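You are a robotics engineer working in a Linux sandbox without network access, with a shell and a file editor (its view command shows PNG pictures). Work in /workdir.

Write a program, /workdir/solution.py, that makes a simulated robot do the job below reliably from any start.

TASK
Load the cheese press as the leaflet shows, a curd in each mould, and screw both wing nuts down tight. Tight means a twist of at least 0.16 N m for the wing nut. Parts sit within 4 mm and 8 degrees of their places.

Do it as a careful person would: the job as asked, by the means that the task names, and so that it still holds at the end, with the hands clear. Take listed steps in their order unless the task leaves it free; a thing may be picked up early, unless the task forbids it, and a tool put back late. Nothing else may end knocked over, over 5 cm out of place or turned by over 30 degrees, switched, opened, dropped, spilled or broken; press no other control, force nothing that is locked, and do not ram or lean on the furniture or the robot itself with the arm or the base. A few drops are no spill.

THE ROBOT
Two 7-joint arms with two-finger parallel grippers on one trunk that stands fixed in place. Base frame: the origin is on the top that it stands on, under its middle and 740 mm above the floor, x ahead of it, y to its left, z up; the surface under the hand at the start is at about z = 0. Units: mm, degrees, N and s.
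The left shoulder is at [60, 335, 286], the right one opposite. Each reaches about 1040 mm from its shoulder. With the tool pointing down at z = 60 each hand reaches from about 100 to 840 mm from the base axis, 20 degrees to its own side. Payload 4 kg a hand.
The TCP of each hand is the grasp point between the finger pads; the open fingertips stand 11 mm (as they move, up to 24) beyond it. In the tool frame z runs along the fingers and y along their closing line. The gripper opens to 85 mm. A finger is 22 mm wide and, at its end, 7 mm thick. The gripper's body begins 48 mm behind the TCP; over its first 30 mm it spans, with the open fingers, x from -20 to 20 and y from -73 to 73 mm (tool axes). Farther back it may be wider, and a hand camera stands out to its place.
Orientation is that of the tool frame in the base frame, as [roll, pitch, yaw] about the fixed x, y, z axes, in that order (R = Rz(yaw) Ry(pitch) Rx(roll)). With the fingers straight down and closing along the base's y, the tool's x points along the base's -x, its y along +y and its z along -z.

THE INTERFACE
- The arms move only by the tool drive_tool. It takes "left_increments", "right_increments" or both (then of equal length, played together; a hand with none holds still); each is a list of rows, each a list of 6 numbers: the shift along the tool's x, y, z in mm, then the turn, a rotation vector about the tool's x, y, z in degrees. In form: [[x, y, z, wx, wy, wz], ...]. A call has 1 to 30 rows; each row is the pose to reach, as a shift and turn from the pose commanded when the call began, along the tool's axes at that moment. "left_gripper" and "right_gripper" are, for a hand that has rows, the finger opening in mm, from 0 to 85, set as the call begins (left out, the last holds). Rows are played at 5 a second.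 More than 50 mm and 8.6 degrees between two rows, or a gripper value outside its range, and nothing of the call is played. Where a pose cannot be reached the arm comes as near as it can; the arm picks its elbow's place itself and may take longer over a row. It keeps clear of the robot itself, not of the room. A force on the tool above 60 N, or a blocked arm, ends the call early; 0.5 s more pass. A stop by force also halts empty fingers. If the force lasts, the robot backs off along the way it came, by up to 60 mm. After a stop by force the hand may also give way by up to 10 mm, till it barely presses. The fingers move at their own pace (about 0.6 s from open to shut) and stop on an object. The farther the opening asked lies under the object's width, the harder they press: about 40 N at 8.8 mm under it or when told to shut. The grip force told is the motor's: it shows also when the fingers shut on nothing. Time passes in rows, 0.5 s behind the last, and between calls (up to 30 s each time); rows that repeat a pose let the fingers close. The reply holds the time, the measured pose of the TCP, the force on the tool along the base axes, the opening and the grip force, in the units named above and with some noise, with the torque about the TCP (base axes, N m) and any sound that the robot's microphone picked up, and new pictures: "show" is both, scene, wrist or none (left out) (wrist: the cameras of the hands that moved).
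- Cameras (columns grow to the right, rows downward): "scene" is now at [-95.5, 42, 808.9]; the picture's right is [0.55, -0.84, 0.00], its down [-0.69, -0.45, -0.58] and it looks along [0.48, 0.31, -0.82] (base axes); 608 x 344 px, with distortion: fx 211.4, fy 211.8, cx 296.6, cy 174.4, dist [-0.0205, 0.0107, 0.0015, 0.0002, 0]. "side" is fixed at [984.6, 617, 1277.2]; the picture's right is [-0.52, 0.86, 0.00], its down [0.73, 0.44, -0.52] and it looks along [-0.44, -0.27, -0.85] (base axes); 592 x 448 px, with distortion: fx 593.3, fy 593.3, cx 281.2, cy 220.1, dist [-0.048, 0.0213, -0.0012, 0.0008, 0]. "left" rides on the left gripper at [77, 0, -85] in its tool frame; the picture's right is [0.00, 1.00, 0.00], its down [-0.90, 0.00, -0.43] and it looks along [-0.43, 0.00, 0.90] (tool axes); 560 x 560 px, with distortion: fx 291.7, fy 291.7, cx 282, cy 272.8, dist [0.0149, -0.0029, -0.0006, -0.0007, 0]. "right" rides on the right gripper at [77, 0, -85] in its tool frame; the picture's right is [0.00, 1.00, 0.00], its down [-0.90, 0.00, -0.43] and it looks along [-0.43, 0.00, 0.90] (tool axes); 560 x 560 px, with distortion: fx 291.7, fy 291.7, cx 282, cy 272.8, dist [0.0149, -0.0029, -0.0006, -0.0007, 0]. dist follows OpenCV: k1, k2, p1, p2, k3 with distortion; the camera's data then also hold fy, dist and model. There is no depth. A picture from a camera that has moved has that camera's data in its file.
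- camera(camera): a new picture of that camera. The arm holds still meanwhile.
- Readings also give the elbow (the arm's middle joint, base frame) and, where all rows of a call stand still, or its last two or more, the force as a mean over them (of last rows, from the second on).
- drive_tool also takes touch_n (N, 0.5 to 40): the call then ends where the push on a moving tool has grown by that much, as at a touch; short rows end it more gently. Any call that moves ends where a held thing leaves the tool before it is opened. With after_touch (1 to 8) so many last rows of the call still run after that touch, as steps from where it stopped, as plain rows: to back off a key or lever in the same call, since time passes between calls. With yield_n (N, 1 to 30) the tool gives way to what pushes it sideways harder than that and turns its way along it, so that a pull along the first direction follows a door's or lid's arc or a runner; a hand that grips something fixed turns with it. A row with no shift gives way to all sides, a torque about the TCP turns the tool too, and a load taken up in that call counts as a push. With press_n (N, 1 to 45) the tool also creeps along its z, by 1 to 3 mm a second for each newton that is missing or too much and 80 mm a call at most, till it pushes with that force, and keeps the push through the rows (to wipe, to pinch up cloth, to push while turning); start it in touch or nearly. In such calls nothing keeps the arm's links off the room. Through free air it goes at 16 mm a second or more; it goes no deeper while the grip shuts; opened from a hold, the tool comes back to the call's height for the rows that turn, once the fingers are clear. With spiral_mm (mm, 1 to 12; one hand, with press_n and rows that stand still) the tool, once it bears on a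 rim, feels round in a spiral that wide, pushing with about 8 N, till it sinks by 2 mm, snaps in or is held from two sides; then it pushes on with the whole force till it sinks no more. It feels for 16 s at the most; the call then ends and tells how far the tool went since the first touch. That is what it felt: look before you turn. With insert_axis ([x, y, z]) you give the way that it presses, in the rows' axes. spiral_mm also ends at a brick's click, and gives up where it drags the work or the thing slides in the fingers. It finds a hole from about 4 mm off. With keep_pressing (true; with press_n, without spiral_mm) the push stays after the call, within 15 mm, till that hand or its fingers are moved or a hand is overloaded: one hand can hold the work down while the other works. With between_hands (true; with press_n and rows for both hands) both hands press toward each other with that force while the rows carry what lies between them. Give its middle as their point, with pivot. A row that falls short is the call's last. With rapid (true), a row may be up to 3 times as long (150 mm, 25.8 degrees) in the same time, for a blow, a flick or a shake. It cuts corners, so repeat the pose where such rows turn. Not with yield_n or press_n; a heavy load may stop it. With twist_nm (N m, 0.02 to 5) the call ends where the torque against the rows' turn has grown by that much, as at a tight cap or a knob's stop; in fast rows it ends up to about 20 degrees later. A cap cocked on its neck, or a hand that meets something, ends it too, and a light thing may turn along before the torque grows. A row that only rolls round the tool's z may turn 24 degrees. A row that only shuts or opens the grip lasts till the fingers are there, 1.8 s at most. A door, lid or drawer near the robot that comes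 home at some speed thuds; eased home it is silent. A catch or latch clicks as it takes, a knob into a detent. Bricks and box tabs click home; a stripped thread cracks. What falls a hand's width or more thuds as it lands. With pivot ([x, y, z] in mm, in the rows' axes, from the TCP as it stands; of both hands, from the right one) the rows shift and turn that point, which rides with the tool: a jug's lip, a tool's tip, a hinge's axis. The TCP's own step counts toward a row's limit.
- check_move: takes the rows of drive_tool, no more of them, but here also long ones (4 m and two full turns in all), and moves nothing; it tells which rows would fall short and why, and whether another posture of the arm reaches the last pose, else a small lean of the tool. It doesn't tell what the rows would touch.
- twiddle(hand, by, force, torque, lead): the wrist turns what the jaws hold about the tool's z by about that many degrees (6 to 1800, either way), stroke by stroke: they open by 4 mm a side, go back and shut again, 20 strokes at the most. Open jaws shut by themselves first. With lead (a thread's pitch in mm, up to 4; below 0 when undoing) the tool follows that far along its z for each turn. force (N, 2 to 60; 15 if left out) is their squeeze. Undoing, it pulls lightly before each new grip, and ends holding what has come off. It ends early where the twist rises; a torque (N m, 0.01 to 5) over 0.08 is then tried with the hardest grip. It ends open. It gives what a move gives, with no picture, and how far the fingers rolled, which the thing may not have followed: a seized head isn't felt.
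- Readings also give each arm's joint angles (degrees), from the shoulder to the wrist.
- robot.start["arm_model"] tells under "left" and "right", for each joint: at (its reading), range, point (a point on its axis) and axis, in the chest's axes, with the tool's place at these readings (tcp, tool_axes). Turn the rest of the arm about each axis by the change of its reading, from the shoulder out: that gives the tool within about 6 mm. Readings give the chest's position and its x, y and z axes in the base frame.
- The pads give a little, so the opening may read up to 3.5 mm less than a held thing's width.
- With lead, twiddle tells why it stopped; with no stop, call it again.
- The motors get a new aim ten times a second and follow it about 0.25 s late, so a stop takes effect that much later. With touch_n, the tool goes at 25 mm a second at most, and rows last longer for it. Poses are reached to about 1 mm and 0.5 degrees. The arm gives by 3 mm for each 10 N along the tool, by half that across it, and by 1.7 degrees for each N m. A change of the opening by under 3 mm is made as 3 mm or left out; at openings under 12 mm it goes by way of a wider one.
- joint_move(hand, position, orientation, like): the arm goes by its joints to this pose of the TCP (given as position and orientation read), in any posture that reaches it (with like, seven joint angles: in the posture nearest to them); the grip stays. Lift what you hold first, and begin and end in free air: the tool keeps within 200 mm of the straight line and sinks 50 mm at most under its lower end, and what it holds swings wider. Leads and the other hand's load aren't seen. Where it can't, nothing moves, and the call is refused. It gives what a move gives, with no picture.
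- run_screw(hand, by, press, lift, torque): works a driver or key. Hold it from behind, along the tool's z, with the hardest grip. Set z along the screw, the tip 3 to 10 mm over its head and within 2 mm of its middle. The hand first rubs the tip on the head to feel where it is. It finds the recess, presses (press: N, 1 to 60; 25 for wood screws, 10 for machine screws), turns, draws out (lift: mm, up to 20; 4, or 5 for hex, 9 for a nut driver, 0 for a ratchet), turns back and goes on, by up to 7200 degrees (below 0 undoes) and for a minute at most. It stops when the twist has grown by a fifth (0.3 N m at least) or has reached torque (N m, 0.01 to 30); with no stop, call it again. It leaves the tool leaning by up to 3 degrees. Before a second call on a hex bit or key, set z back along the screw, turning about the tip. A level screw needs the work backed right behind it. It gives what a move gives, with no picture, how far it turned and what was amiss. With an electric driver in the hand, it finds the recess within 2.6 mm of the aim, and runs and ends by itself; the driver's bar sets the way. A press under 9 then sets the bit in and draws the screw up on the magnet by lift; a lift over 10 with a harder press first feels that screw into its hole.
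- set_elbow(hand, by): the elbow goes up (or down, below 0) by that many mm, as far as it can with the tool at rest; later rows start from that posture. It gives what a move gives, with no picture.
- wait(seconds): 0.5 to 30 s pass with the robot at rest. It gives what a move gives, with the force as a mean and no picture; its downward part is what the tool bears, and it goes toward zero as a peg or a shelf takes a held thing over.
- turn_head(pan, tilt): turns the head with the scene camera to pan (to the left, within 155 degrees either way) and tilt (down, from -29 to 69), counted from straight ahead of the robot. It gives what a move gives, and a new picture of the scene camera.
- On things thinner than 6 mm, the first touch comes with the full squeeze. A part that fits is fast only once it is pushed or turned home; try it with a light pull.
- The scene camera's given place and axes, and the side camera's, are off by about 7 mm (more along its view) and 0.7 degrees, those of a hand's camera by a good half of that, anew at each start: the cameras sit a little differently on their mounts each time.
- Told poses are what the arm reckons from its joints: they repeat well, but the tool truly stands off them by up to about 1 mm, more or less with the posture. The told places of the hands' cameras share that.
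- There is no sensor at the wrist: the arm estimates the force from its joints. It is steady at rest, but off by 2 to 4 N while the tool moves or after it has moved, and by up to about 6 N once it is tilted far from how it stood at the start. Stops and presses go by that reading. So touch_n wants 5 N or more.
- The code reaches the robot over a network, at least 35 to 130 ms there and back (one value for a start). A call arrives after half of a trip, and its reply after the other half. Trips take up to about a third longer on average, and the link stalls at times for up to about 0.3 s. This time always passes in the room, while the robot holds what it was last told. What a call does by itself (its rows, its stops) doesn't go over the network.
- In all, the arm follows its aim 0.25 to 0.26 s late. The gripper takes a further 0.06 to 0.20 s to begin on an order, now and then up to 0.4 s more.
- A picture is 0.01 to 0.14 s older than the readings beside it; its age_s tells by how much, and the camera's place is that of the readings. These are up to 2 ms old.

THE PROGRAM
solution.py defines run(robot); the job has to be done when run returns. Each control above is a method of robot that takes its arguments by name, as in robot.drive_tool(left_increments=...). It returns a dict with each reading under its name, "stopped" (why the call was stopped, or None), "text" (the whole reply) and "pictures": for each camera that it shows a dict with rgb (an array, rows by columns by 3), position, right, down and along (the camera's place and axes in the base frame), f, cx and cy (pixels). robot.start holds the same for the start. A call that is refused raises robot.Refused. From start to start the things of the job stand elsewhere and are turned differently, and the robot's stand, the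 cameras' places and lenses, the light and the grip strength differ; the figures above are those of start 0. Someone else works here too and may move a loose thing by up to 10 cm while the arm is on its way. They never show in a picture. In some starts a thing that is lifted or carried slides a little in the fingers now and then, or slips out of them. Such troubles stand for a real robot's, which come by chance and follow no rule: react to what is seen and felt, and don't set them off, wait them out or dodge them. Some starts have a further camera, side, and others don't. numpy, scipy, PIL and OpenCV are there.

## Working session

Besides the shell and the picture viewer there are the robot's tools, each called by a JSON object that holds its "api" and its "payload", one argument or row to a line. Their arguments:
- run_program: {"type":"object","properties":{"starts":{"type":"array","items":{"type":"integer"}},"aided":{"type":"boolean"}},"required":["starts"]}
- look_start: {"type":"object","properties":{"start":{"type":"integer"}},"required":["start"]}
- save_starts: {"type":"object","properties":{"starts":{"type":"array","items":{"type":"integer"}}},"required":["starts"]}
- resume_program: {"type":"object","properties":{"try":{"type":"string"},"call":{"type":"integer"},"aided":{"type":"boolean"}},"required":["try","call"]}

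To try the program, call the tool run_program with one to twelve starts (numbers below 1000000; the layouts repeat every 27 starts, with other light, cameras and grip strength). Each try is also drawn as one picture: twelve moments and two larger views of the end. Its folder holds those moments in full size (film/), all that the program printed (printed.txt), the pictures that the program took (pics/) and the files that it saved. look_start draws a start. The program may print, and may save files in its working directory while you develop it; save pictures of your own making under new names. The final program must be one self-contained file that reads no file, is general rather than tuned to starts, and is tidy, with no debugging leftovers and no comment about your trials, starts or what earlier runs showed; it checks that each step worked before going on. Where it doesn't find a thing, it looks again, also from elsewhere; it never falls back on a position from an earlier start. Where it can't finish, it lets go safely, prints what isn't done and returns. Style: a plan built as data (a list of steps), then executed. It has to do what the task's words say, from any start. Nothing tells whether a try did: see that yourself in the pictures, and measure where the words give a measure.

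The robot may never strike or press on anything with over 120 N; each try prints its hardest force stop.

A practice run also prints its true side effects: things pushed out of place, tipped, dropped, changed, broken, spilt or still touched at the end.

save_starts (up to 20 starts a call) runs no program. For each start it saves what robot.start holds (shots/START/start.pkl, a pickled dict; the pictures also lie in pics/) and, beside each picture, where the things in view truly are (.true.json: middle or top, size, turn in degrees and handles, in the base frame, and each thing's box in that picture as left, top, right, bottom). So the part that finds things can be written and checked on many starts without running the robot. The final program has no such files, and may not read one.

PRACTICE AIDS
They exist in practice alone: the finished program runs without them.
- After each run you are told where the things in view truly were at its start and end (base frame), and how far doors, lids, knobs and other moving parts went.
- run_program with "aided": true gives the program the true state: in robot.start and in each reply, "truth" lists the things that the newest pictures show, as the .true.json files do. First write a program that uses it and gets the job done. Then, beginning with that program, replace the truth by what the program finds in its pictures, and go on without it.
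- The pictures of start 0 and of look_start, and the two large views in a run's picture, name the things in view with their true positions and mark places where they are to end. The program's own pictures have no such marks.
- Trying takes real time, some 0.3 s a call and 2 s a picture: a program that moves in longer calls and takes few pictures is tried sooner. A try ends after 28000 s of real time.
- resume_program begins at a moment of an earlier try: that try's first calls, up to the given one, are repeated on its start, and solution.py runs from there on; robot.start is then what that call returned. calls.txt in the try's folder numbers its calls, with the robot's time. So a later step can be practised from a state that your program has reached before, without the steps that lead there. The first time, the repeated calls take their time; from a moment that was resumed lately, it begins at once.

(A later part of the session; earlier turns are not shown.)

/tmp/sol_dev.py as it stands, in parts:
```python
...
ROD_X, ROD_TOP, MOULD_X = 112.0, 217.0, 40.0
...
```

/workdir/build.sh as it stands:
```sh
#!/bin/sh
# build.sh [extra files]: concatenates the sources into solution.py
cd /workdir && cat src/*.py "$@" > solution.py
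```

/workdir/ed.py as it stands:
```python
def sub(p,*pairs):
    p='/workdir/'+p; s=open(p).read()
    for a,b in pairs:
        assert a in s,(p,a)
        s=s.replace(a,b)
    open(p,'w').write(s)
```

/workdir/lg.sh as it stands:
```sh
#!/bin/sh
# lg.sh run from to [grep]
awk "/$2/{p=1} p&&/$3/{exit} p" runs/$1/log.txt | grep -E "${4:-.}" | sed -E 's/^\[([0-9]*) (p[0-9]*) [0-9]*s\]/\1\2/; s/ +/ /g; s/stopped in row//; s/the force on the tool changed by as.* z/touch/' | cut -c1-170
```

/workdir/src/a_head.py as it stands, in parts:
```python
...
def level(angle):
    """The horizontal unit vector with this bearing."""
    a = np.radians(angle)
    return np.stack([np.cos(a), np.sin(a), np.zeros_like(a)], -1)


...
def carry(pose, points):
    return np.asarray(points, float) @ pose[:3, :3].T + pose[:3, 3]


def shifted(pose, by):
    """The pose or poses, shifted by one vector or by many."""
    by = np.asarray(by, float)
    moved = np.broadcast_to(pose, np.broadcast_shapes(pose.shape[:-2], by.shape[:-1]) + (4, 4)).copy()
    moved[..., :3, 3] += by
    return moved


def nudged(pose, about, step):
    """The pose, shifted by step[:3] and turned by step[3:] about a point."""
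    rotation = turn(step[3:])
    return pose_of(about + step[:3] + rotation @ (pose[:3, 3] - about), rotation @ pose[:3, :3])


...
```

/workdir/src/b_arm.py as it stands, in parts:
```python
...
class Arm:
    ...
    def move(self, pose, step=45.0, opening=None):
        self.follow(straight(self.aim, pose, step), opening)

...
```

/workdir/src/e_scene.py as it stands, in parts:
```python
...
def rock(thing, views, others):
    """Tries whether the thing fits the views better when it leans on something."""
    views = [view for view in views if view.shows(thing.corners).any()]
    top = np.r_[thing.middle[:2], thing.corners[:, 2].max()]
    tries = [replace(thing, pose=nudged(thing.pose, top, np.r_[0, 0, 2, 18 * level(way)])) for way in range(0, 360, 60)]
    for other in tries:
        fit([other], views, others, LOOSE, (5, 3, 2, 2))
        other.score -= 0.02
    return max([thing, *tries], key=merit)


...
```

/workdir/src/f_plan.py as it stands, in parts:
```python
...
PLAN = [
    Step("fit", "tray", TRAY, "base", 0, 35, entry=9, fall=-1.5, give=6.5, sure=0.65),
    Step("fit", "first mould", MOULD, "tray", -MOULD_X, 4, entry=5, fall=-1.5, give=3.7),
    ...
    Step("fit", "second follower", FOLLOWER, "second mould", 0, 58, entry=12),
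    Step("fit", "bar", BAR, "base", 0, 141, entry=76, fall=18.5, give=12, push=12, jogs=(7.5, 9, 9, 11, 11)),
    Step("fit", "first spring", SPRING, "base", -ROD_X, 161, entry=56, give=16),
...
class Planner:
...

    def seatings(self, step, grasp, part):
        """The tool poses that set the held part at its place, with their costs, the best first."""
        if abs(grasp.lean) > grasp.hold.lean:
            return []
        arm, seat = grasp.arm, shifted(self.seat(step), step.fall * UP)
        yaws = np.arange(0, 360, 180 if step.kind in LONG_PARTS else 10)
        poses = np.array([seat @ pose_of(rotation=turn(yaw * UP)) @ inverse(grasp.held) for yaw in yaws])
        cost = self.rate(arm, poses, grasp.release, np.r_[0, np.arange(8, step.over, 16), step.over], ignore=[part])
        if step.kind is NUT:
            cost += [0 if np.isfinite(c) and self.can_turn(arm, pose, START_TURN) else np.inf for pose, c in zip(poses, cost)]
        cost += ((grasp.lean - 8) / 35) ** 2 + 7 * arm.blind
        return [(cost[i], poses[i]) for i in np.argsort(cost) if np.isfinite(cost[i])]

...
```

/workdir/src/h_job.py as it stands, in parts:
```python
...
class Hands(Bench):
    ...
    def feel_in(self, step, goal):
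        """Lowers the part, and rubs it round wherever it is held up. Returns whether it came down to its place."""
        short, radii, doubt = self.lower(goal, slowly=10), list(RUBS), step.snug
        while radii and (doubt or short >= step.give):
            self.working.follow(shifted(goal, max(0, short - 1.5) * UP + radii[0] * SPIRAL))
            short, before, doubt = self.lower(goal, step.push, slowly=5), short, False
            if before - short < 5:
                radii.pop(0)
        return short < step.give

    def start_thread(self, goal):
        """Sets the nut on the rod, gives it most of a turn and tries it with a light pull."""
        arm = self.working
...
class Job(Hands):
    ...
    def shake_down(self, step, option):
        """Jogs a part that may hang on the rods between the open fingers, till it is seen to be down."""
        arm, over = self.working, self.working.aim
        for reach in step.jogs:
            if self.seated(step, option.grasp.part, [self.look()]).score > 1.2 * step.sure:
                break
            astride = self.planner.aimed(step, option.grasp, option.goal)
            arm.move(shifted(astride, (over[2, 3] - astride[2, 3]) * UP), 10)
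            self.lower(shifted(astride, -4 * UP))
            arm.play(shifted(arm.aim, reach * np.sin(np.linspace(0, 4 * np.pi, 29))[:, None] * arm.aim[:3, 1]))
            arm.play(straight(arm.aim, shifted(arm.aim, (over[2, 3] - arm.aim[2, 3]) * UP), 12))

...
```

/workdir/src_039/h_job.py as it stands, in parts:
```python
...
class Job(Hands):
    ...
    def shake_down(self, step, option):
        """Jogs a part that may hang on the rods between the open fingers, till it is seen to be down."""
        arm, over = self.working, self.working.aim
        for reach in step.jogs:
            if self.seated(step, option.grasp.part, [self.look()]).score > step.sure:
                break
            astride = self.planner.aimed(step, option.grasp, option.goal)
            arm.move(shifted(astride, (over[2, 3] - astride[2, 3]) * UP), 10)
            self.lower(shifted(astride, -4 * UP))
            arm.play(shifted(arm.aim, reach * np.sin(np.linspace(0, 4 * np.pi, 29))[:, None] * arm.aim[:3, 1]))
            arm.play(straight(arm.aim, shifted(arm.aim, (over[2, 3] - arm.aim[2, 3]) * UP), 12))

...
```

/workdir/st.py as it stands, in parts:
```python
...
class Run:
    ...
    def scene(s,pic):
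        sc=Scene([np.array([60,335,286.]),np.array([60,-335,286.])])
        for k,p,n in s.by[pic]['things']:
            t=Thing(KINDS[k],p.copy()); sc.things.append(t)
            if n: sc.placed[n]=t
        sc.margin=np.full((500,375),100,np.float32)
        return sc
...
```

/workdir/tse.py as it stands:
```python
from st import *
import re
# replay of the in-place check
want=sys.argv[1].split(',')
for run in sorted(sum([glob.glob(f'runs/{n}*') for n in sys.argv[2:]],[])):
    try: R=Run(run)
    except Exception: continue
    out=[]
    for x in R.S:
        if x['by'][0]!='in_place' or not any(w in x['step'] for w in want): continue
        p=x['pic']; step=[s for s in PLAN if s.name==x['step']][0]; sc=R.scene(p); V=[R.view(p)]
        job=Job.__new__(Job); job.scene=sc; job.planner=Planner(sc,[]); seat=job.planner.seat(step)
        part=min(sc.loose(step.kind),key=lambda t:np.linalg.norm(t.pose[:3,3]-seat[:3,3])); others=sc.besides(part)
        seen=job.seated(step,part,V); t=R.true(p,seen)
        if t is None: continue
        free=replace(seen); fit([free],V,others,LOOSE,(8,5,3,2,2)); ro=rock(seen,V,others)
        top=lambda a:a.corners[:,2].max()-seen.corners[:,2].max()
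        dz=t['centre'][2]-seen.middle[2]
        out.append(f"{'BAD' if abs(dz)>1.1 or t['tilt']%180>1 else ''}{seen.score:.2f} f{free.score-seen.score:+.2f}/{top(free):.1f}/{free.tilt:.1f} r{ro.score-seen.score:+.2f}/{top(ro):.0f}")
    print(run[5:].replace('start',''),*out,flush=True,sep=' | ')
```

```bash
cd /workdir && python3 - <<'E'
from ed import sub
sub('src/e_scene.py',('''    tries = [replace(thing, pose=nudged(thing.pose, top, np.r_[0, 0, 2, 18 * level(way)])) for way in range(0, 360, 60)]
''','''    tilts = [np.zeros(3), *(18 * level(np.arange(0, 360, 60)))]
    tries = [replace(thing, pose=nudged(thing.pose, top, np.r_[0, 0, 2, tilt])) for tilt in tilts]
'''))
sub('src/f_plan.py',('give=6.5, sure=0.65)','give=6.5, sure=0.8)'),('jogs=(7.5, 9, 9, 11, 11))','jogs=(7.5, 9, 9, 11, 11), sure=0.72)'),
('''    def seatings(self, step, grasp, part):
''','''    def off_centre(self, step):
        """How far the play of the tray and the mould has taken a seat from its place over the base."""
        seat = self.seat(step)[:3, 3]
        places = carry(self.scene.placed["base"].pose, np.array([[-MOULD_X, 0, 0], [MOULD_X, 0, 0]]))
        return min((seat - places) * [1, 1, 0], key=np.linalg.norm)

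    def seatings(self, step, grasp, part):
'''))
sub('src/h_job.py',('.score > 1.2 * step.sure','.score > step.sure'),
('''                radii.pop(0)
        return short < step.give
''','''                radii.pop(0)
        if short < step.give and step.onto != "base":
            self.working.move(shifted(self.working.aim, -self.planner.off_centre(step)))
        return short < step.give
'''))
E
./build.sh; timeout 300 python3 tse.py tray,bar 045_start148 038_start114 039_start111 039_start48 039_start113 032_start87; sed -n 1,95p src/b_arm.py; grep -n "def straight" -A10 src/a_head.py
```

```text
032_87 | 0.91 f+0.02/0.8/0.7 r+0.01/1 | BAD0.57 f+0.24/18.6/5.7 r+0.00/0
038_114 | 0.93 f+0.00/0.0/0.5 r+0.00/0 | BAD0.64 f+0.19/15.3/4.8 r+0.18/14
039_111 | 0.92 f+0.00/0.4/0.5 r+0.00/0 | BAD0.63 f-0.08/19.1/7.6 r+0.00/0
039_113 | 0.75 f+0.14/-0.6/0.6 r+0.09/-1 | 0.88 f-0.00/0.9/0.3 r+0.00/0
039_48 | 0.84 f+0.01/0.2/0.6 r+0.02/0 | BAD0.60 f+0.21/16.7/4.4 r+0.19/16 | 0.85 f+0.01/4.3/1.3 r+0.00/0
045_148 | BAD0.72 f+0.22/7.0/2.8 r+0.20/7 | 0.87 f+0.01/2.0/1.0 r+0.00/0

# ---------------------------------------------------------------- the arms

LEFT_THE_TOOL = "left the tool"


class Link:
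    """The robot, with its latest readings."""

    def __init__(self, robot):
        self.robot, self.reply = robot, robot.start

    def call(self, name, **arguments):
        try:
            reply = getattr(self.robot, name)(**arguments)
        except self.robot.Refused as refusal:
            raise Trouble(f"{name} was refused: {refusal}") from None
        if "left_position" in reply:
            self.reply = reply
        return reply


class Arm:
    """One arm: what it can reach with its elbow up, and checked moves."""

    def __init__(self, link, side):
        self.link, self.side, self.mirror = link, side, 1 if side == "left" else -1
        start = link.robot.start
        model = start["arm_model"][side]
        points = np.array(model["point"]) + start["chest position"]
        self.shoulder = np.array([points[0, 0], points[0, 1], points[1, 2]])
        self.upper = np.linalg.norm(points[3] - points[1])
        self.fore = np.linalg.norm(points[5] - points[3])
        self.hand = np.linalg.norm(np.array(model["tcp"]) + start["chest position"] - points[5])
        self.aim, self.opening, self.soft = self.pose, 85.0, False
        self.blind = np.percentile(start["pictures"][side]["rgb"], 72) > 228      # its camera's picture is washed out
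        self.parking = self.from_polar([310, self.mirror * 45, 350, -self.mirror * 30, 0])

    def reading(self, name):
        return self.link.reply[f"{self.side}_{name}"]

    @property
    def pose(self):
        rotation = Rotation.from_euler("xyz", self.reading("orientation"), degrees=True).as_matrix()
        return pose_of(self.reading("position"), rotation)

    @property
    def width(self):
        return self.reading("gripper_width")

    def wrist(self, poses):
        return poses[..., :3, 3] - self.hand * poses[..., :3, 2]

    def posture(self, poses):
        """Joint angles and elbow places with the elbow up, and the distance from shoulder to wrist."""
        out = self.wrist(poses) - self.shoulder
        span, azimuth = np.linalg.norm(out, axis=-1), bearing(out)
        a, b = self.upper, self.fore
        lift = np.arccos(np.clip((a * a + span ** 2 - b * b) / (2 * a * span), -1, 1))
        pitch = np.arccos(out[..., 2] / span) - lift
        bend = np.arccos(np.clip((span ** 2 - a * a - b * b) / (2 * a * b), -1, 1))
        ahead, slope = level(azimuth), (pitch + bend)[..., None]
        elbow = self.shoulder + a * (ahead * np.sin(pitch)[..., None] + UP * np.cos(pitch)[..., None])
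        forearm = np.stack([ahead * np.cos(slope) - UP * np.sin(slope), level(azimuth + 90),
                            ahead * np.sin(slope) + UP * np.cos(slope)], -2)
        m = forearm @ poses[..., :3, :3]
        joints = [-self.mirror * np.radians(azimuth), pitch, np.zeros_like(pitch), bend,
                  self.mirror * np.arctan2(m[..., 1, 2], m[..., 0, 2]), np.arccos(np.clip(m[..., 2, 2], -1, 1)),
                  self.mirror * np.arctan2(-m[..., 2, 1], m[..., 2, 0])]
        return np.degrees(np.stack(joints, -1)), elbow, span

    def ease(self, poses):
        """How far the poses lie inside the arm's limits, in degrees or the like; below 0 is out of reach."""
        joints, _, span = self.posture(poses)
        joints = np.abs(joints)
        radius = np.linalg.norm((self.wrist(poses) - self.shoulder)[..., :2], axis=-1)
        return np.min([(span - 250) / 2, (self.upper + self.fore - 6 - span) / 2, (radius - 130) / 2,
                       135 - joints[..., 0], 140 - joints[..., 4], 113 - joints[..., 5], joints[..., 5] - 8,
                       160 - joints[..., 6]], axis=0)

    def nearest(self, poses):
        """Which of the poses the hand is nearest to."""
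        return (np.abs(np.array(poses) - self.pose) @ [100, 100, 100, 1]).sum(1).argmin()

    def rows(self, poses):
        steps = inverse(self.aim) @ np.array(poses)
        return np.hstack([steps[:, :3, 3], Rotation.from_matrix(steps[:, :3, :3]).as_rotvec(degrees=True)])

    def play(self, poses, opening=None, rest=1, **options):
        """Drives through the poses. Returns why the move was stopped, or None."""
        poses, false_alarms = list(poses) + [poses[-1]] * rest, 0
        if opening is not None:
            self.opening = options[f"{self.side}_gripper"] = float(opening)
        while poses:
            rows = self.rows(poses[:30])
121:def straight(start, end, step=45.0, turn_step=8.0):
122-    """Poses on the straight way from start (left out) to end."""
123-    shift = end[:3, 3] - start[:3, 3]
124-    spin = Rotation.from_matrix(end[:3, :3] @ start[:3, :3].T).as_rotvec(degrees=True)
125-    count = int(max(1, np.ceil(np.linalg.norm(shift) / step), np.ceil(np.linalg.norm(spin) / turn_step)))
126-    return [pose_of(start[:3, 3] + shift * t, turn(spin * t) @ start[:3, :3]) for t in np.arange(1, count + 1) / count]
127-
```

```bash
cd /workdir && python3 - <<'E'
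from ed import sub
sub('src/f_plan.py',('return min((seat - places) * [1, 1, 0], key=np.linalg.norm)','return np.clip(min((seat - places) * [1, 1, 0], key=np.linalg.norm), -1.8, 1.8)'))
E
./build.sh hook.py && python3 -c "import solution"
```

```text
(no output)
```

{"api": "run_program", "payload": {
  "starts": [148,153,154,155,156,157,158,159,160,161],
  "aided": true
}}

```text
start 148: the program ran to its end; ended at 1297 s after 770 calls; force stops 0; side effects: none; picture: runs/046_start148/film.png
truly, at the start (base frame, mm): cheese press base middle [317.0, 182.0, 109.0], turned -87.0 degrees; whey tray middle [145.0, 515.0, 10.0], turned 164.0 degrees; pressing bar middle [273.0, -132.0, 10.0], turned -88.0 degrees; cheese mould middle [360.0, 522.0, 35.0], turned -93.0 degrees; fresh curd middle [471.0, 214.0, 27.0], turned -27.0 degrees; cheese follower middle [213.0, 394.0, 22.0], turned -131.0 degrees; coil spring middle [452.0, 125.0, 20.0], turned -38.0 degrees; thick washer middle [469.0, -195.0, 4.0], turned 97.0 degrees; cheese mould middle [508.0, 331.0, 35.0], turned -136.0 degrees; fresh curd middle [359.0, 403.0, 27.0], turned 48.0 degrees; cheese follower middle [156.0, 99.0, 22.0], turned -72.0 degrees; coil spring middle [455.0, 69.0, 20.0], turned -66.0 degrees; thick washer middle [192.0, -124.0, 4.0], turned 27.0 degrees; wing nut middle [84.0, -10.0, 10.0], turned 95.0 degrees; wing nut middle [422.0, -144.0, 10.0], turned -5.0 degrees; slate board middle [464.0, 478.0, 4.0], turned -88.0 degrees
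truly, at the end (base frame, mm): cheese press base middle [317.0, 182.0, 109.0], turned -87.0 degrees; whey tray middle [316.0, 181.0, 45.0], turned 93.0 degrees; pressing bar middle [317.0, 181.0, 151.0], turned -87.0 degrees; cheese mould middle [315.0, 220.0, 74.0], turned -154.0 degrees; fresh curd middle [319.0, 141.0, 70.0], turned -47.0 degrees; cheese follower middle [315.0, 220.0, 119.0], turned -138.0 degrees; coil spring middle [322.0, 69.0, 181.0], turned -53.0 degrees; thick washer middle [311.0, 294.0, 205.0], turned 140.0 degrees; cheese mould middle [319.0, 140.0, 74.0], turned -170.0 degrees; fresh curd middle [316.0, 220.0, 70.0], turned 13.0 degrees; cheese follower middle [319.0, 140.0, 119.0], turned -111.0 degrees; coil spring middle [312.0, 293.0, 181.0], turned -146.0 degrees; thick washer middle [322.0, 70.0, 205.0], turned 59.0 degrees; wing nut middle [322.0, 70.0, 221.0], turned -154.0 degrees; wing nut middle [311.0, 294.0, 221.0], turned -123.0 degrees; slate board middle [464.0, 478.0, 4.0], turned -88.0 degrees
fit the first spring: stopped in row 4 (right hand): the held thing left the tool; the commanded pose is now the measured one
fit the first wing nut: it slipped out of the fingers
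The press is loaded and both wing nuts are tight.

start 153: the program ran to its end; ended at 1254 s after 733 calls; force stops 0; side effects: none; picture: runs/046_start153/film.png
truly, at the start (base frame, mm): cheese press base middle [267.0, 216.0, 109.0], turned 104.0 degrees; whey tray middle [203.0, 460.0, 10.0], turned 179.0 degrees; pressing bar middle [240.0, -152.0, 10.0], turned -93.0 degrees; cheese mould middle [404.0, 523.0, 35.0], turned 169.0 degrees; fresh curd middle [644.0, 504.0, 31.0], turned -170.0 degrees; cheese follower middle [451.0, 277.0, 22.0], turned -97.0 degrees; coil spring middle [363.0, 23.0, 20.0], turned -11.0 degrees; thick washer middle [433.0, 156.0, 4.0], turned 171.0 degrees; cheese mould middle [275.0, 619.0, 35.0], turned -154.0 degrees; fresh curd middle [552.0, 385.0, 33.0], turned 135.0 degrees; cheese follower middle [528.0, 129.0, 22.0], turned 57.0 degrees; coil spring middle [171.0, 7.0, 20.0], turned -149.0 degrees; thick washer middle [396.0, -294.0, 4.0], turned 172.0 degrees; wing nut middle [406.0, -38.0, 10.0], turned 87.0 degrees; wing nut middle [422.0, 100.0, 10.0], turned -104.0 degrees; slate board middle [591.0, 455.0, 4.0], turned -81.0 degrees
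truly, at the end (base frame, mm): cheese press base middle [263.0, 214.0, 109.0], turned 101.0 degrees; whey tray middle [263.0, 214.0, 45.0], turned 101.0 degrees; pressing bar middle [263.0, 214.0, 151.0], turned -79.0 degrees; cheese mould middle [271.0, 175.0, 74.0], turned 109.0 degrees; fresh curd middle [272.0, 174.0, 70.0], turned 63.0 degrees; cheese follower middle [271.0, 175.0, 119.0], turned -90.0 degrees; coil spring middle [284.0, 104.0, 181.0], turned -14.0 degrees; thick washer middle [284.0, 104.0, 205.0], turned 177.0 degrees; cheese mould middle [255.0, 253.0, 74.0], turned 123.0 degrees; fresh curd middle [256.0, 252.0, 70.0], turned 113.0 degrees; cheese follower middle [255.0, 253.0, 119.0], turned 81.0 degrees; coil spring middle [242.0, 323.0, 181.0], turned -78.0 degrees; thick washer middle [242.0, 324.0, 205.0], turned -100.0 degrees; wing nut middle [241.0, 324.0, 221.0], turned 65.0 degrees; wing nut middle [284.0, 104.0, 221.0], turned 24.0 degrees
The press is loaded and both wing nuts are tight.

start 154: the program ran to its end; ended at 1261 s after 731 calls; force stops 0; side effects: none; picture: runs/046_start154/film.png
truly, at the start (base frame, mm): cheese press base middle [253.0, 247.0, 109.0], turned -77.0 degrees; whey tray middle [93.0, 548.0, 10.0], turned 31.0 degrees; pressing bar middle [253.0, -71.0, 10.0], turned -78.0 degrees; cheese mould middle [318.0, 739.0, 35.0], turned -77.0 degrees; fresh curd middle [415.0, 384.0, 27.0], turned -109.0 degrees; cheese follower middle [271.0, 473.0, 22.0], turned 153.0 degrees; coil spring middle [153.0, 64.0, 20.0], turned -10.0 degrees; thick washer middle [418.0, 99.0, 4.0], turned 141.0 degrees; cheese mould middle [30.0, 224.0, 35.0], turned -74.0 degrees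; fresh curd middle [384.0, 665.0, 27.0], turned 146.0 degrees; cheese follower middle [391.0, 246.0, 22.0], turned 80.0 degrees; coil spring middle [124.0, 101.0, 20.0], turned -23.0 degrees; thick washer middle [308.0, -74.0, 10.0], turned -3.0 degrees; wing nut middle [446.0, 17.0, 10.0], turned -151.0 degrees; wing nut middle [91.0, -71.0, 10.0], turned 95.0 degrees; peg board middle [334.0, -44.0, 12.0], turned -78.0 degrees
truly, at the end (base frame, mm): cheese press base middle [253.0, 247.0, 109.0], turned -77.0 degrees; whey tray middle [254.0, 247.0, 45.0], turned -77.0 degrees; pressing bar middle [254.0, 248.0, 151.0], turned -77.0 degrees; cheese mould middle [244.0, 286.0, 74.0], turned -149.0 degrees; fresh curd middle [244.0, 287.0, 70.0], turned -130.0 degrees; cheese follower middle [262.0, 208.0, 119.0], turned 88.0 degrees; coil spring middle [229.0, 355.0, 181.0], turned 36.0 degrees; thick washer middle [278.0, 138.0, 205.0], turned 158.0 degrees; cheese mould middle [262.0, 208.0, 74.0], turned 51.0 degrees; fresh curd middle [262.0, 208.0, 70.0], turned 76.0 degrees; cheese follower middle [244.0, 286.0, 119.0], turned 93.0 degrees; coil spring middle [279.0, 137.0, 181.0], turned -32.0 degrees; thick washer middle [228.0, 356.0, 205.0], turned 83.0 degrees; wing nut middle [228.0, 356.0, 221.0], turned -104.0 degrees; wing nut middle [278.0, 138.0, 221.0], turned 47.0 degrees; slate board middle [363.0, 557.0, 4.0], turned -83.0 degrees
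fit the first spring: stopped in row 5 (right hand): the held thing left the tool; the commanded pose is now the measured one
fit the second spring: it slipped out of the fingers
The press is loaded and both wing nuts are tight.

start 155: the program ran to its end; ended at 1168 s after 714 calls; force stops 0; side effects: none; picture: runs/046_start155/film.png
truly, at the start (base frame, mm): cheese press base middle [315.0, 147.0, 109.0], turned -110.0 degrees; whey tray middle [258.0, 483.0, 10.0], turned 151.0 degrees; pressing bar middle [179.0, -142.0, 10.0], turned -101.0 degrees; cheese mould middle [431.0, 531.0, 35.0], turned -150.0 degrees; fresh curd middle [666.0, 161.0, 27.0], turned 90.0 degrees; cheese follower middle [490.0, 222.0, 22.0], turned -74.0 degrees; coil spring middle [273.0, -323.0, 20.0], turned 87.0 degrees; thick washer middle [275.0, -234.0, 12.0], turned 12.0 degrees; cheese mould middle [428.0, 429.0, 35.0], turned 105.0 degrees; fresh curd middle [350.0, 625.0, 27.0], turned 51.0 degrees; cheese follower middle [509.0, 36.0, 22.0], turned 68.0 degrees; coil spring middle [159.0, 65.0, 20.0], turned 135.0 degrees; thick washer middle [324.0, -270.0, 4.0], turned -111.0 degrees; wing nut middle [92.0, 126.0, 10.0], turned -2.0 degrees; wing nut middle [417.0, 11.0, 10.0], turned 154.0 degrees; slate board middle [538.0, 401.0, 4.0], turned -104.0 degrees
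truly, at the end (base frame, mm): cheese press base middle [315.0, 147.0, 109.0], turned -110.0 degrees; whey tray middle [315.0, 147.0, 45.0], turned 70.0 degrees; pressing bar middle [315.0, 147.0, 151.0], turned -110.0 degrees; cheese mould middle [329.0, 185.0, 74.0], turned 152.0 degrees; fresh curd middle [302.0, 108.0, 70.0], turned 61.0 degrees; cheese follower middle [302.0, 109.0, 119.0], turned -103.0 degrees; coil spring middle [353.0, 252.0, 181.0], turned 140.0 degrees; thick washer middle [277.0, 41.0, 205.0], turned 32.0 degrees; cheese mould middle [302.0, 109.0, 74.0], turned 49.0 degrees; fresh curd middle [330.0, 186.0, 70.0], turned -24.0 degrees; cheese follower middle [330.0, 185.0, 119.0], turned 73.0 degrees; coil spring middle [277.0, 42.0, 181.0], turned 126.0 degrees; thick washer middle [354.0, 252.0, 205.0], turned -61.0 degrees; wing nut middle [353.0, 252.0, 221.0], turned -126.0 degrees; wing nut middle [277.0, 42.0, 221.0], turned 122.0 degrees; leaflet middle [493.0, -269.0, 133.0], turned -106.0 degrees
fit the second wing nut: stopped in row 14 (left hand): the held thing left the tool; the commanded pose is now the measured one
The press is loaded and both wing nuts are tight.

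start 156: the program ran to its end; ended at 1183 s after 711 calls; force stops 0; side effects: none; picture: runs/046_start156/film.png
truly, at the start (base frame, mm): cheese press base middle [493.0, 189.0, 109.0], turned 7.0 degrees; whey tray middle [245.0, 504.0, 10.0], turned -177.0 degrees; pressing bar middle [145.0, -127.0, 10.0], turned -64.0 degrees; cheese mould middle [361.0, 713.0, 35.0], turned -21.0 degrees; fresh curd middle [254.0, 646.0, 27.0], turned -173.0 degrees; cheese follower middle [174.0, 148.0, 22.0], turned 101.0 degrees; coil spring middle [398.0, -317.0, 20.0], turned 159.0 degrees; thick washer middle [430.0, -54.0, 4.0], turned -95.0 degrees; cheese mould middle [602.0, 476.0, 35.0], turned -176.0 degrees; fresh curd middle [394.0, 367.0, 27.0], turned 117.0 degrees; cheese follower middle [294.0, 303.0, 22.0], turned 76.0 degrees; coil spring middle [452.0, 23.0, 20.0], turned 96.0 degrees; thick washer middle [422.0, -191.0, 4.0], turned -151.0 degrees; wing nut middle [257.0, 87.0, 10.0], turned 102.0 degrees; wing nut middle [494.0, -158.0, 10.0], turned 57.0 degrees; slate board middle [494.0, 473.0, 4.0], turned -90.0 degrees
truly, at the end (base frame, mm): cheese press base middle [494.0, 188.0, 109.0], turned 7.0 degrees; whey tray middle [494.0, 188.0, 45.0], turned -172.0 degrees; pressing bar middle [493.0, 188.0, 151.0], turned 7.0 degrees; cheese mould middle [535.0, 194.0, 74.0], turned -90.0 degrees; fresh curd middle [534.0, 195.0, 70.0], turned 115.0 degrees; cheese follower middle [534.0, 194.0, 119.0], turned 40.0 degrees; coil spring middle [606.0, 201.0, 181.0], turned -157.0 degrees; thick washer middle [382.0, 174.0, 205.0], turned -81.0 degrees; cheese mould middle [456.0, 183.0, 74.0], turned 152.0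 degrees; fresh curd middle [456.0, 183.0, 70.0], turned 90.0 degrees; cheese follower middle [456.0, 183.0, 119.0], turned 58.0 degrees; coil spring middle [382.0, 174.0, 181.0], turned 108.0 degrees; thick washer middle [604.0, 203.0, 205.0], turned -139.0 degrees; wing nut middle [382.0, 174.0, 221.0], turned -49.0 degrees; wing nut middle [605.0, 202.0, 221.0], turned 50.0 degrees; slate board middle [494.0, 473.0, 4.0], turned -90.0 degrees
fit the first mould: the mould is not where it was
The press is loaded and both wing nuts are tight.

start 157: the program ran to its end; ended at 1182 s after 698 calls; force stops 0; side effects: cheese curd broken; picture: runs/046_start157/film.png
truly, at the start (base frame, mm): cheese press base middle [248.0, -103.0, 109.0], turned -83.0 degrees; whey tray middle [212.0, 154.0, 10.0], turned -168.0 degrees; pressing bar middle [324.0, -476.0, 10.0], turned 99.0 degrees; cheese mould middle [237.0, 276.0, 35.0], turned 148.0 degrees; fresh curd middle [478.0, 322.0, 27.0], turned -73.0 degrees; cheese follower middle [489.0, 55.0, 22.0], turned -165.0 degrees; coil spring middle [413.0, -163.0, 20.0], turned 122.0 degrees; thick washer middle [413.0, -396.0, 12.0], turned 148.0 degrees; cheese mould middle [364.0, 352.0, 35.0], turned 84.0 degrees; fresh curd middle [580.0, 136.0, 27.0], turned -60.0 degrees; cheese follower middle [412.0, -11.0, 22.0], turned 68.0 degrees; coil spring middle [509.0, -571.0, 20.0], turned 86.0 degrees; thick washer middle [366.0, -284.0, 4.0], turned 71.0 degrees; wing nut middle [488.0, -229.0, 10.0], turned -111.0 degrees; wing nut middle [210.0, -341.0, 10.0], turned 54.0 degrees; peg board middle [402.0, -429.0, 12.0], turned -70.0 degrees
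truly, at the end (base frame, mm): cheese press base middle [247.0, -103.0, 109.0], turned -84.0 degrees; whey tray middle [246.0, -104.0, 45.0], turned -84.0 degrees; pressing bar middle [247.0, -103.0, 151.0], turned 96.0 degrees; cheese mould middle [252.0, -143.0, 74.0], turned 2.0 degrees; fresh curd middle [242.0, -63.0, 70.0], turned -137.0 degrees; cheese follower middle [243.0, -63.0, 119.0], turned 161.0 degrees; coil spring middle [259.0, -214.0, 181.0], turned 105.0 degrees; thick washer middle [235.0, 8.0, 205.0], turned -138.0 degrees; cheese mould middle [243.0, -63.0, 74.0], turned 20.0 degrees; fresh curd middle [253.0, -143.0, 70.0], turned -114.0 degrees; cheese follower middle [252.0, -143.0, 119.0], turned 42.0 degrees; coil spring middle [235.0, 9.0, 181.0], turned 174.0 degrees; thick washer middle [259.0, -214.0, 205.0], turned 64.0 degrees; wing nut middle [259.0, -215.0, 221.0], turned -71.0 degrees; wing nut middle [235.0, 8.0, 221.0], turned 9.0 degrees; peg board middle [402.0, -429.0, 12.0], turned -70.0 degrees
The press is loaded and both wing nuts are tight.

start 158: the program ran to its end; ended at 1231 s after 713 calls; force stops 0; side effects: none; picture: runs/046_start158/film.png
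truly, at the start (base frame, mm): cheese press base middle [257.0, -141.0, 109.0], turned -68.0 degrees; whey tray middle [221.0, 122.0, 10.0], turned 46.0 degrees; pressing bar middle [247.0, -472.0, 10.0], turned -100.0 degrees; cheese mould middle [329.0, 363.0, 35.0], turned -68.0 degrees; fresh curd middle [560.0, 92.0, 27.0], turned 179.0 degrees; cheese follower middle [551.0, 207.0, 22.0], turned -118.0 degrees; coil spring middle [479.0, -320.0, 20.0], turned -81.0 degrees; thick washer middle [440.0, -248.0, 4.0], turned -150.0 degrees; cheese mould middle [247.0, 323.0, 35.0], turned 175.0 degrees; fresh curd middle [478.0, -81.0, 27.0], turned -83.0 degrees; cheese follower middle [591.0, -55.0, 22.0], turned 135.0 degrees; coil spring middle [316.0, -324.0, 20.0], turned 149.0 degrees; thick washer middle [508.0, -588.0, 4.0], turned 39.0 degrees; wing nut middle [458.0, -375.0, 10.0], turned 17.0 degrees; wing nut middle [477.0, -484.0, 10.0], turned -53.0 degrees; leaflet middle [657.0, -351.0, 133.0], turned -81.0 degrees
truly, at the end (base frame, mm): cheese press base middle [258.0, -138.0, 109.0], turned -69.0 degrees; whey tray middle [257.0, -138.0, 45.0], turned 111.0 degrees; pressing bar middle [257.0, -137.0, 151.0], turned -69.0 degrees; cheese mould middle [271.0, -174.0, 74.0], turned -78.0 degrees; fresh curd middle [241.0, -100.0, 70.0], turned 139.0 degrees; cheese follower middle [242.0, -100.0, 119.0], turned -171.0 degrees; coil spring middle [298.0, -242.0, 181.0], turned -66.0 degrees; thick washer middle [298.0, -242.0, 205.0], turned -148.0 degrees; cheese mould middle [242.0, -100.0, 74.0], turned 173.0 degrees; fresh curd middle [270.0, -175.0, 70.0], turned -106.0 degrees; cheese follower middle [271.0, -174.0, 119.0], turned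 106.0 degrees; coil spring middle [218.0, -33.0, 181.0], turned -163.0 degrees; thick washer middle [217.0, -34.0, 205.0], turned 139.0 degrees; wing nut middle [298.0, -243.0, 221.0], turned 84.0 degrees; wing nut middle [218.0, -34.0, 221.0], turned 5.0 degrees; peg board middle [397.0, -451.0, 12.0], turned -81.0 degrees
fit the second follower: it slipped out of the fingers
The press is loaded and both wing nuts are tight.

start 159: the program ran to its end; ended at 1460 s after 886 calls; force stops 0; side effects: none; picture: runs/046_start159/film.png
truly, at the start (base frame, mm): cheese press base middle [276.0, -172.0, 109.0], turned -93.0 degrees; whey tray middle [126.0, 150.0, 10.0], turned -134.0 degrees; pressing bar middle [71.0, -440.0, 10.0], turned -15.0 degrees; cheese mould middle [438.0, 332.0, 35.0], turned -179.0 degrees; fresh curd middle [465.0, -21.0, 35.0], turned 133.0 degrees; cheese follower middle [28.0, -126.0, 22.0], turned 51.0 degrees; coil spring middle [323.0, -511.0, 28.0], turned -34.0 degrees; thick washer middle [413.0, -490.0, 4.0], turned 96.0 degrees; cheese mould middle [301.0, 42.0, 35.0], turned 124.0 degrees; fresh curd middle [407.0, -122.0, 27.0], turned 8.0 degrees; cheese follower middle [544.0, -134.0, 22.0], turned -117.0 degrees; coil spring middle [387.0, -353.0, 20.0], turned -85.0 degrees; thick washer middle [392.0, -584.0, 4.0], turned 66.0 degrees; wing nut middle [102.0, -195.0, 10.0], turned -53.0 degrees; wing nut middle [389.0, -251.0, 10.0], turned -70.0 degrees; leaflet middle [543.0, -462.0, 133.0], turned -90.0 degrees
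truly, at the end (base frame, mm): cheese press base middle [276.0, -172.0, 109.0], turned -93.0 degrees; whey tray middle [276.0, -172.0, 45.0], turned -93.0 degrees; pressing bar middle [276.0, -172.0, 151.0], turned 87.0 degrees; cheese mould middle [279.0, -131.0, 74.0], turned 117.0 degrees; fresh curd middle [280.0, -130.0, 70.0], turned 106.0 degrees; cheese follower middle [279.0, -131.0, 119.0], turned 109.0 degrees; coil spring middle [270.0, -283.0, 181.0], turned 28.0 degrees; thick washer middle [269.0, -283.0, 205.0], turned 131.0 degrees; cheese mould middle [273.0, -212.0, 74.0], turned 108.0 degrees; fresh curd middle [273.0, -211.0, 70.0], turned -3.0 degrees; cheese follower middle [273.0, -212.0, 119.0], turned -138.0 degrees; coil spring middle [283.0, -61.0, 181.0], turned -31.0 degrees; thick washer middle [283.0, -60.0, 205.0], turned 154.0 degrees; wing nut middle [282.0, -60.0, 221.0], turned -170.0 degrees; wing nut middle [269.0, -283.0, 221.0], turned -85.0 degrees; peg board middle [299.0, -454.0, 12.0], turned -88.0 degrees
fit the bar: it slipped out of the fingers
fit the second wing nut: stopped in row 10 (left hand): the held thing left the tool; the commanded pose is now the measured one
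fit the second wing nut: stopped in row 5 (left hand): the held thing left the tool; the commanded pose is now the measured one
fit the second wing nut: stopped in row 5 (left hand): the held thing left the tool; the commanded pose is now the measured one
The press is loaded and both wing nuts are tight.

start 160: the program ran to its end; ended at 1207 s after 698 calls; force stops 0; side effects: none; picture: runs/046_start160/film.png
truly, at the start (base frame, mm): cheese press base middle [316.0, 83.0, 109.0], turned 16.0 degrees; whey tray middle [215.0, 314.0, 10.0], turned -53.0 degrees; pressing bar middle [312.0, -327.0, 10.0], turned -81.0 degrees; cheese mould middle [255.0, 549.0, 35.0], turned -79.0 degrees; fresh curd middle [489.0, 396.0, 27.0], turned 135.0 degrees; cheese follower middle [504.0, 258.0, 22.0], turned -109.0 degrees; coil spring middle [456.0, -6.0, 20.0], turned 90.0 degrees; thick washer middle [400.0, -175.0, 4.0], turned 117.0 degrees; cheese mould middle [37.0, 154.0, 35.0], turned -27.0 degrees; fresh curd middle [374.0, 466.0, 27.0], turned 145.0 degrees; cheese follower middle [96.0, -41.0, 22.0], turned 96.0 degrees; coil spring middle [216.0, -53.0, 20.0], turned 133.0 degrees; thick washer middle [459.0, -307.0, 4.0], turned 63.0 degrees; wing nut middle [568.0, 31.0, 10.0], turned -156.0 degrees; wing nut middle [67.0, -187.0, 10.0], turned 42.0 degrees; slate board middle [364.0, 333.0, 4.0], turned -75.0 degrees
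truly, at the end (base frame, mm): cheese press base middle [316.0, 83.0, 109.0], turned 16.0 degrees; whey tray middle [315.0, 82.0, 45.0], turned -164.0 degrees; pressing bar middle [316.0, 83.0, 151.0], turned 16.0 degrees; cheese mould middle [276.0, 72.0, 74.0], turned -179.0 degrees; fresh curd middle [276.0, 72.0, 70.0], turned 74.0 degrees; cheese follower middle [276.0, 72.0, 119.0], turned -152.0 degrees; coil spring middle [423.0, 115.0, 181.0], turned 105.0 degrees; thick washer middle [209.0, 52.0, 205.0], turned 130.0 degrees; cheese mould middle [353.0, 92.0, 74.0], turned 173.0 degrees; fresh curd middle [352.0, 92.0, 70.0], turned 79.0 degrees; cheese follower middle [353.0, 92.0, 119.0], turned 20.0 degrees; coil spring middle [209.0, 51.0, 181.0], turned 150.0 degrees; thick washer middle [423.0, 114.0, 205.0], turned 131.0 degrees; wing nut middle [208.0, 52.0, 221.0], turned -171.0 degrees; wing nut middle [424.0, 114.0, 221.0], turned -141.0 degrees; slate board middle [364.0, 333.0, 4.0], turned -75.0 degrees
fit the tray: the fingers did not get hold of it
The press is loaded and both wing nuts are tight.

start 161: the program ran to its end; ended at 1180 s after 672 calls; force stops 0; side effects: none; picture: runs/046_start161/film.png
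truly, at the start (base frame, mm): cheese press base middle [349.0, -248.0, 109.0], turned 166.0 degrees; whey tray middle [125.0, -188.0, 10.0], turned -124.0 degrees; pressing bar middle [655.0, -411.0, 10.0], turned -35.0 degrees; cheese mould middle [107.0, 83.0, 35.0], turned 39.0 degrees; fresh curd middle [74.0, 204.0, 27.0], turned 42.0 degrees; cheese follower middle [361.0, 216.0, 22.0], turned -63.0 degrees; coil spring middle [586.0, -156.0, 20.0], turned -42.0 degrees; thick washer middle [828.0, -341.0, 4.0], turned -164.0 degrees; cheese mould middle [531.0, 39.0, 35.0], turned 98.0 degrees; fresh curd middle [18.0, -113.0, 27.0], turned 41.0 degrees; cheese follower middle [430.0, -8.0, 22.0], turned 126.0 degrees; coil spring middle [638.0, -153.0, 20.0], turned 132.0 degrees; thick washer middle [686.0, -179.0, 4.0], turned 124.0 degrees; wing nut middle [380.0, -70.0, 10.0], turned 144.0 degrees; wing nut middle [571.0, -429.0, 10.0], turned -118.0 degrees; peg board middle [667.0, -320.0, 12.0], turned -35.0 degrees
truly, at the end (base frame, mm): cheese press base middle [349.0, -248.0, 109.0], turned 166.0 degrees; whey tray middle [348.0, -248.0, 45.0], turned -14.0 degrees; pressing bar middle [349.0, -248.0, 151.0], turned -14.0 degrees; cheese mould middle [310.0, -238.0, 74.0], turned -11.0 degrees; fresh curd middle [389.0, -258.0, 70.0], turned -44.0 degrees; cheese follower middle [310.0, -238.0, 119.0], turned -104.0 degrees; coil spring middle [457.0, -274.0, 181.0], turned -52.0 degrees; thick washer middle [240.0, -221.0, 205.0], turned -171.0 degrees; cheese mould middle [388.0, -258.0, 74.0], turned 72.0 degrees; fresh curd middle [311.0, -240.0, 70.0], turned 64.0 degrees; cheese follower middle [388.0, -258.0, 119.0], turned 95.0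 degrees; coil spring middle [239.0, -222.0, 181.0], turned 147.0 degrees; thick washer middle [458.0, -274.0, 205.0], turned 118.0 degrees; wing nut middle [457.0, -275.0, 221.0], turned 79.0 degrees; wing nut middle [240.0, -221.0, 221.0], turned 0.0 degrees
The press is loaded and both wing nuts are tight.
```

```bash
cd /workdir; python3 off.py 046 | tail -9; cat cg.py tr.py; ./lg.sh 046_start157 "fit the first curd" "first follower"; grep -h "picked" runs/046_start157/log.txt | head -3
```

```text
046_start155 2.0 tr [-0.1 -0.2] mo [-0.6 -0.1] [0.1 0.6] cu [-1.9  0.5] [1.  0.9] fo [-0.9  0.9] [0.1 0.6]
046_start157 1.8 tr [ 0.9 -1.1] mo [-0.2  0.2] [0.3 0.8] cu [-0.3 -0.8] [0.4 1.8] fo [-0.2  0.2] [0.3 0.8]
046_start153 1.5 tr [ 0.1 -0.2] mo [ 0.1 -0.2] [-0.6  1. ] cu [-1.1 -0.9] [-0.8  0. ] fo [ 0.1 -0.2] [0.4 0.8]
046_start154 1.0 tr [0.2 1. ] mo [-0.  0.] [ 0. -0.] cu [-1.   0.2] [ 0. -0.] fo [-0.  0.] [ 0. -0.]
10 [1.4 2.1 2.5 2.7 3.2]
whey tray [ 0.2 -0.3] [0.6 0.6]
cheese mould [-0.  0.] [1.2 0.7]
fresh curd [-0.5  0.1] [1.3 1.2]
cheese follower [-0.   0.1] [1.1 0.7]
import pickle,glob,sys
for r in sorted(glob.glob('runs/0[2-9]*/trail.pkl')):
    if len(sys.argv)>1 and not any(a in r for a in sys.argv[1:]): continue
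    T=pickle.load(open(r,'rb')); o=[]
    for i,t in enumerate(T):
        for s in('left','right'):
            g=t['args'].get(s+'_gripper')
            if g is not None and 39<g<42.5:
                j=i+1; F=[]
                while j<len(T) and T[j]['args'].get(s+'_gripper') is None:
                    if s+'_grasp_force' in T[j]: F.append(T[j][s+'_grasp_force'])
                    j+=1
                o.append(f"{i+1}{s[0]}{g}:{t[s+'_gripper_width']}/{t[s+'_grasp_force']}"+(f"[{min(F)},{max(F)}]" if F else ''))
    print(r[5:-10].replace('_start','_'),*o)
import pickle,sys,numpy as np
T=pickle.load(open(f'runs/{sys.argv[1]}/trail.pkl','rb')); s=sys.argv[2]
for i in range(int(sys.argv[3]),int(sys.argv[4])+1):
    t=T[i-1]
    if s+'_position' in t and t['name']!='camera': print(i,{k[:5]:v for k,v in t['args'].items()} if t['name']=='drive_tool' else t['name'],t[s+'_position'],t[s+'_orientation'],t[s+'_ft_force'],t[s+'_wrist_torque'],t[s+'_gripper_width'],(t['stopped'] or '')[15:18])
141p35 ===== fit the first curd
141p35 plan left [579.3 136. 27. ] tilt 0 hl [17.5 0. ] final hl [-32. 0.] 0.59
145p36 refine curd 0.82 [0.3 0.3 0. ] tilt 0.00 err [-0.4 0.3 0. ] ttilt 0
147p37 refine curd 0.85 [ 0.2 -0.1 0. ] tilt 0.00 err [-0.1 0.1 0. ] ttilt 0
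156p37 stop  5 (left hand): the held thing left the tool; the comman z [62.4, 349.9]
161p37 picked w 42.90 F 0.80 strain 7.90
168p38 hold 0.10 0.43 0.24 0.00 d [-0. 0.1 8. ] rot [-0. 0. -0.] err [-1.1 0.8 -2.2] ttilt 0
168p38 press True 0.91/3.32 0.91/3.32 0.70/0.70 mould d [-0.3 -0.4] err [-0.6 0.4 -0. ] ttilt 0
171p39 hold 0.40 0.35 0.25 0.00 d [0.2 0.1 0. ] rot [ 0. -0. 0.] err [-0.1 0.9 -1.9] ttilt 0
171p39 press True 0.91/3.33 0.91/3.33 0.71/0.71 mould d [ 0. -0.2] err [-0.6 0.3 -0. ] ttilt 0
176p39 lower {'slowly': 10} 0.00 F [1.0, -2.6, 0.5]
180p40 press True 0.91/3.34 0.91/3.36 press base d [-0.2 0.2] err [ 0.5 -0.1 0. ] ttilt 0 dyaw -0.3
180p40 seated 1 0.34 [ 0.3 -0.6 -0. ] err [-2.5 -0.2 -0. ] ttilt 0
188p42 press True 0.96/3.44 0.96/3.44 press base d [0. 0.] err [ 0.6 -0. 0. ] ttilt 0 dyaw -0.3
188p42 seated 3 0.52 [ 0.7 -0.6 -0. ] err [-2.1 -0.1 -0. ] ttilt 0
188p42 ===== fit the second curd
188p42 plan left [476.7 321.5 27. ] tilt 0 hl [22.5 0. ] final hl [-40.2 0. ] 0.62
196p43 refine curd 0.81 [ 0.4 -0.2 -0. ] tilt 0.00 err [-0.9 -0.7 0. ] ttilt 0
198p44 refine curd 0.79 [-0.1 -0. 0. ] tilt 0.00 err [-1. -0.6 0. ] ttilt 0
208p44 picked w 43.20 F 2.80 strain 5.10
215p45 hold 0.44 0.38 0.29 0.00 d [0.3 0.1 0. ] rot [-0. -0. -0.] err [-0.4 0.2 -0.1] ttilt 0
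215p45 press True 0.92/3.58 0.92/3.58 0.66/0.66 mould d [-0. -0.1] err [-0.1 0.5 0. ] ttilt 0
220p45 lower {'slowly': 10} 0.00 F [0.4, -1.1, 0.3]
224p46 press True 0.93/3.65 0.93/3.64 press base d [ 0.1 -0.3] err [ 0.6 -0.6 0. ] ttilt 0 dyaw -0.3
224p46 seated 1 0.67 [-0.7 0.5 -0. ] err [-0.8 -0.3 0. ] ttilt 0
[68 p25 132s]  picked w 2.60 F 38.10 strain 14.40
[93 p29 175s]  picked w 57.80 F 33.30 strain 27.52
[124 p33 228s]  picked w 58.10 F 33.50 strain 21.20
```

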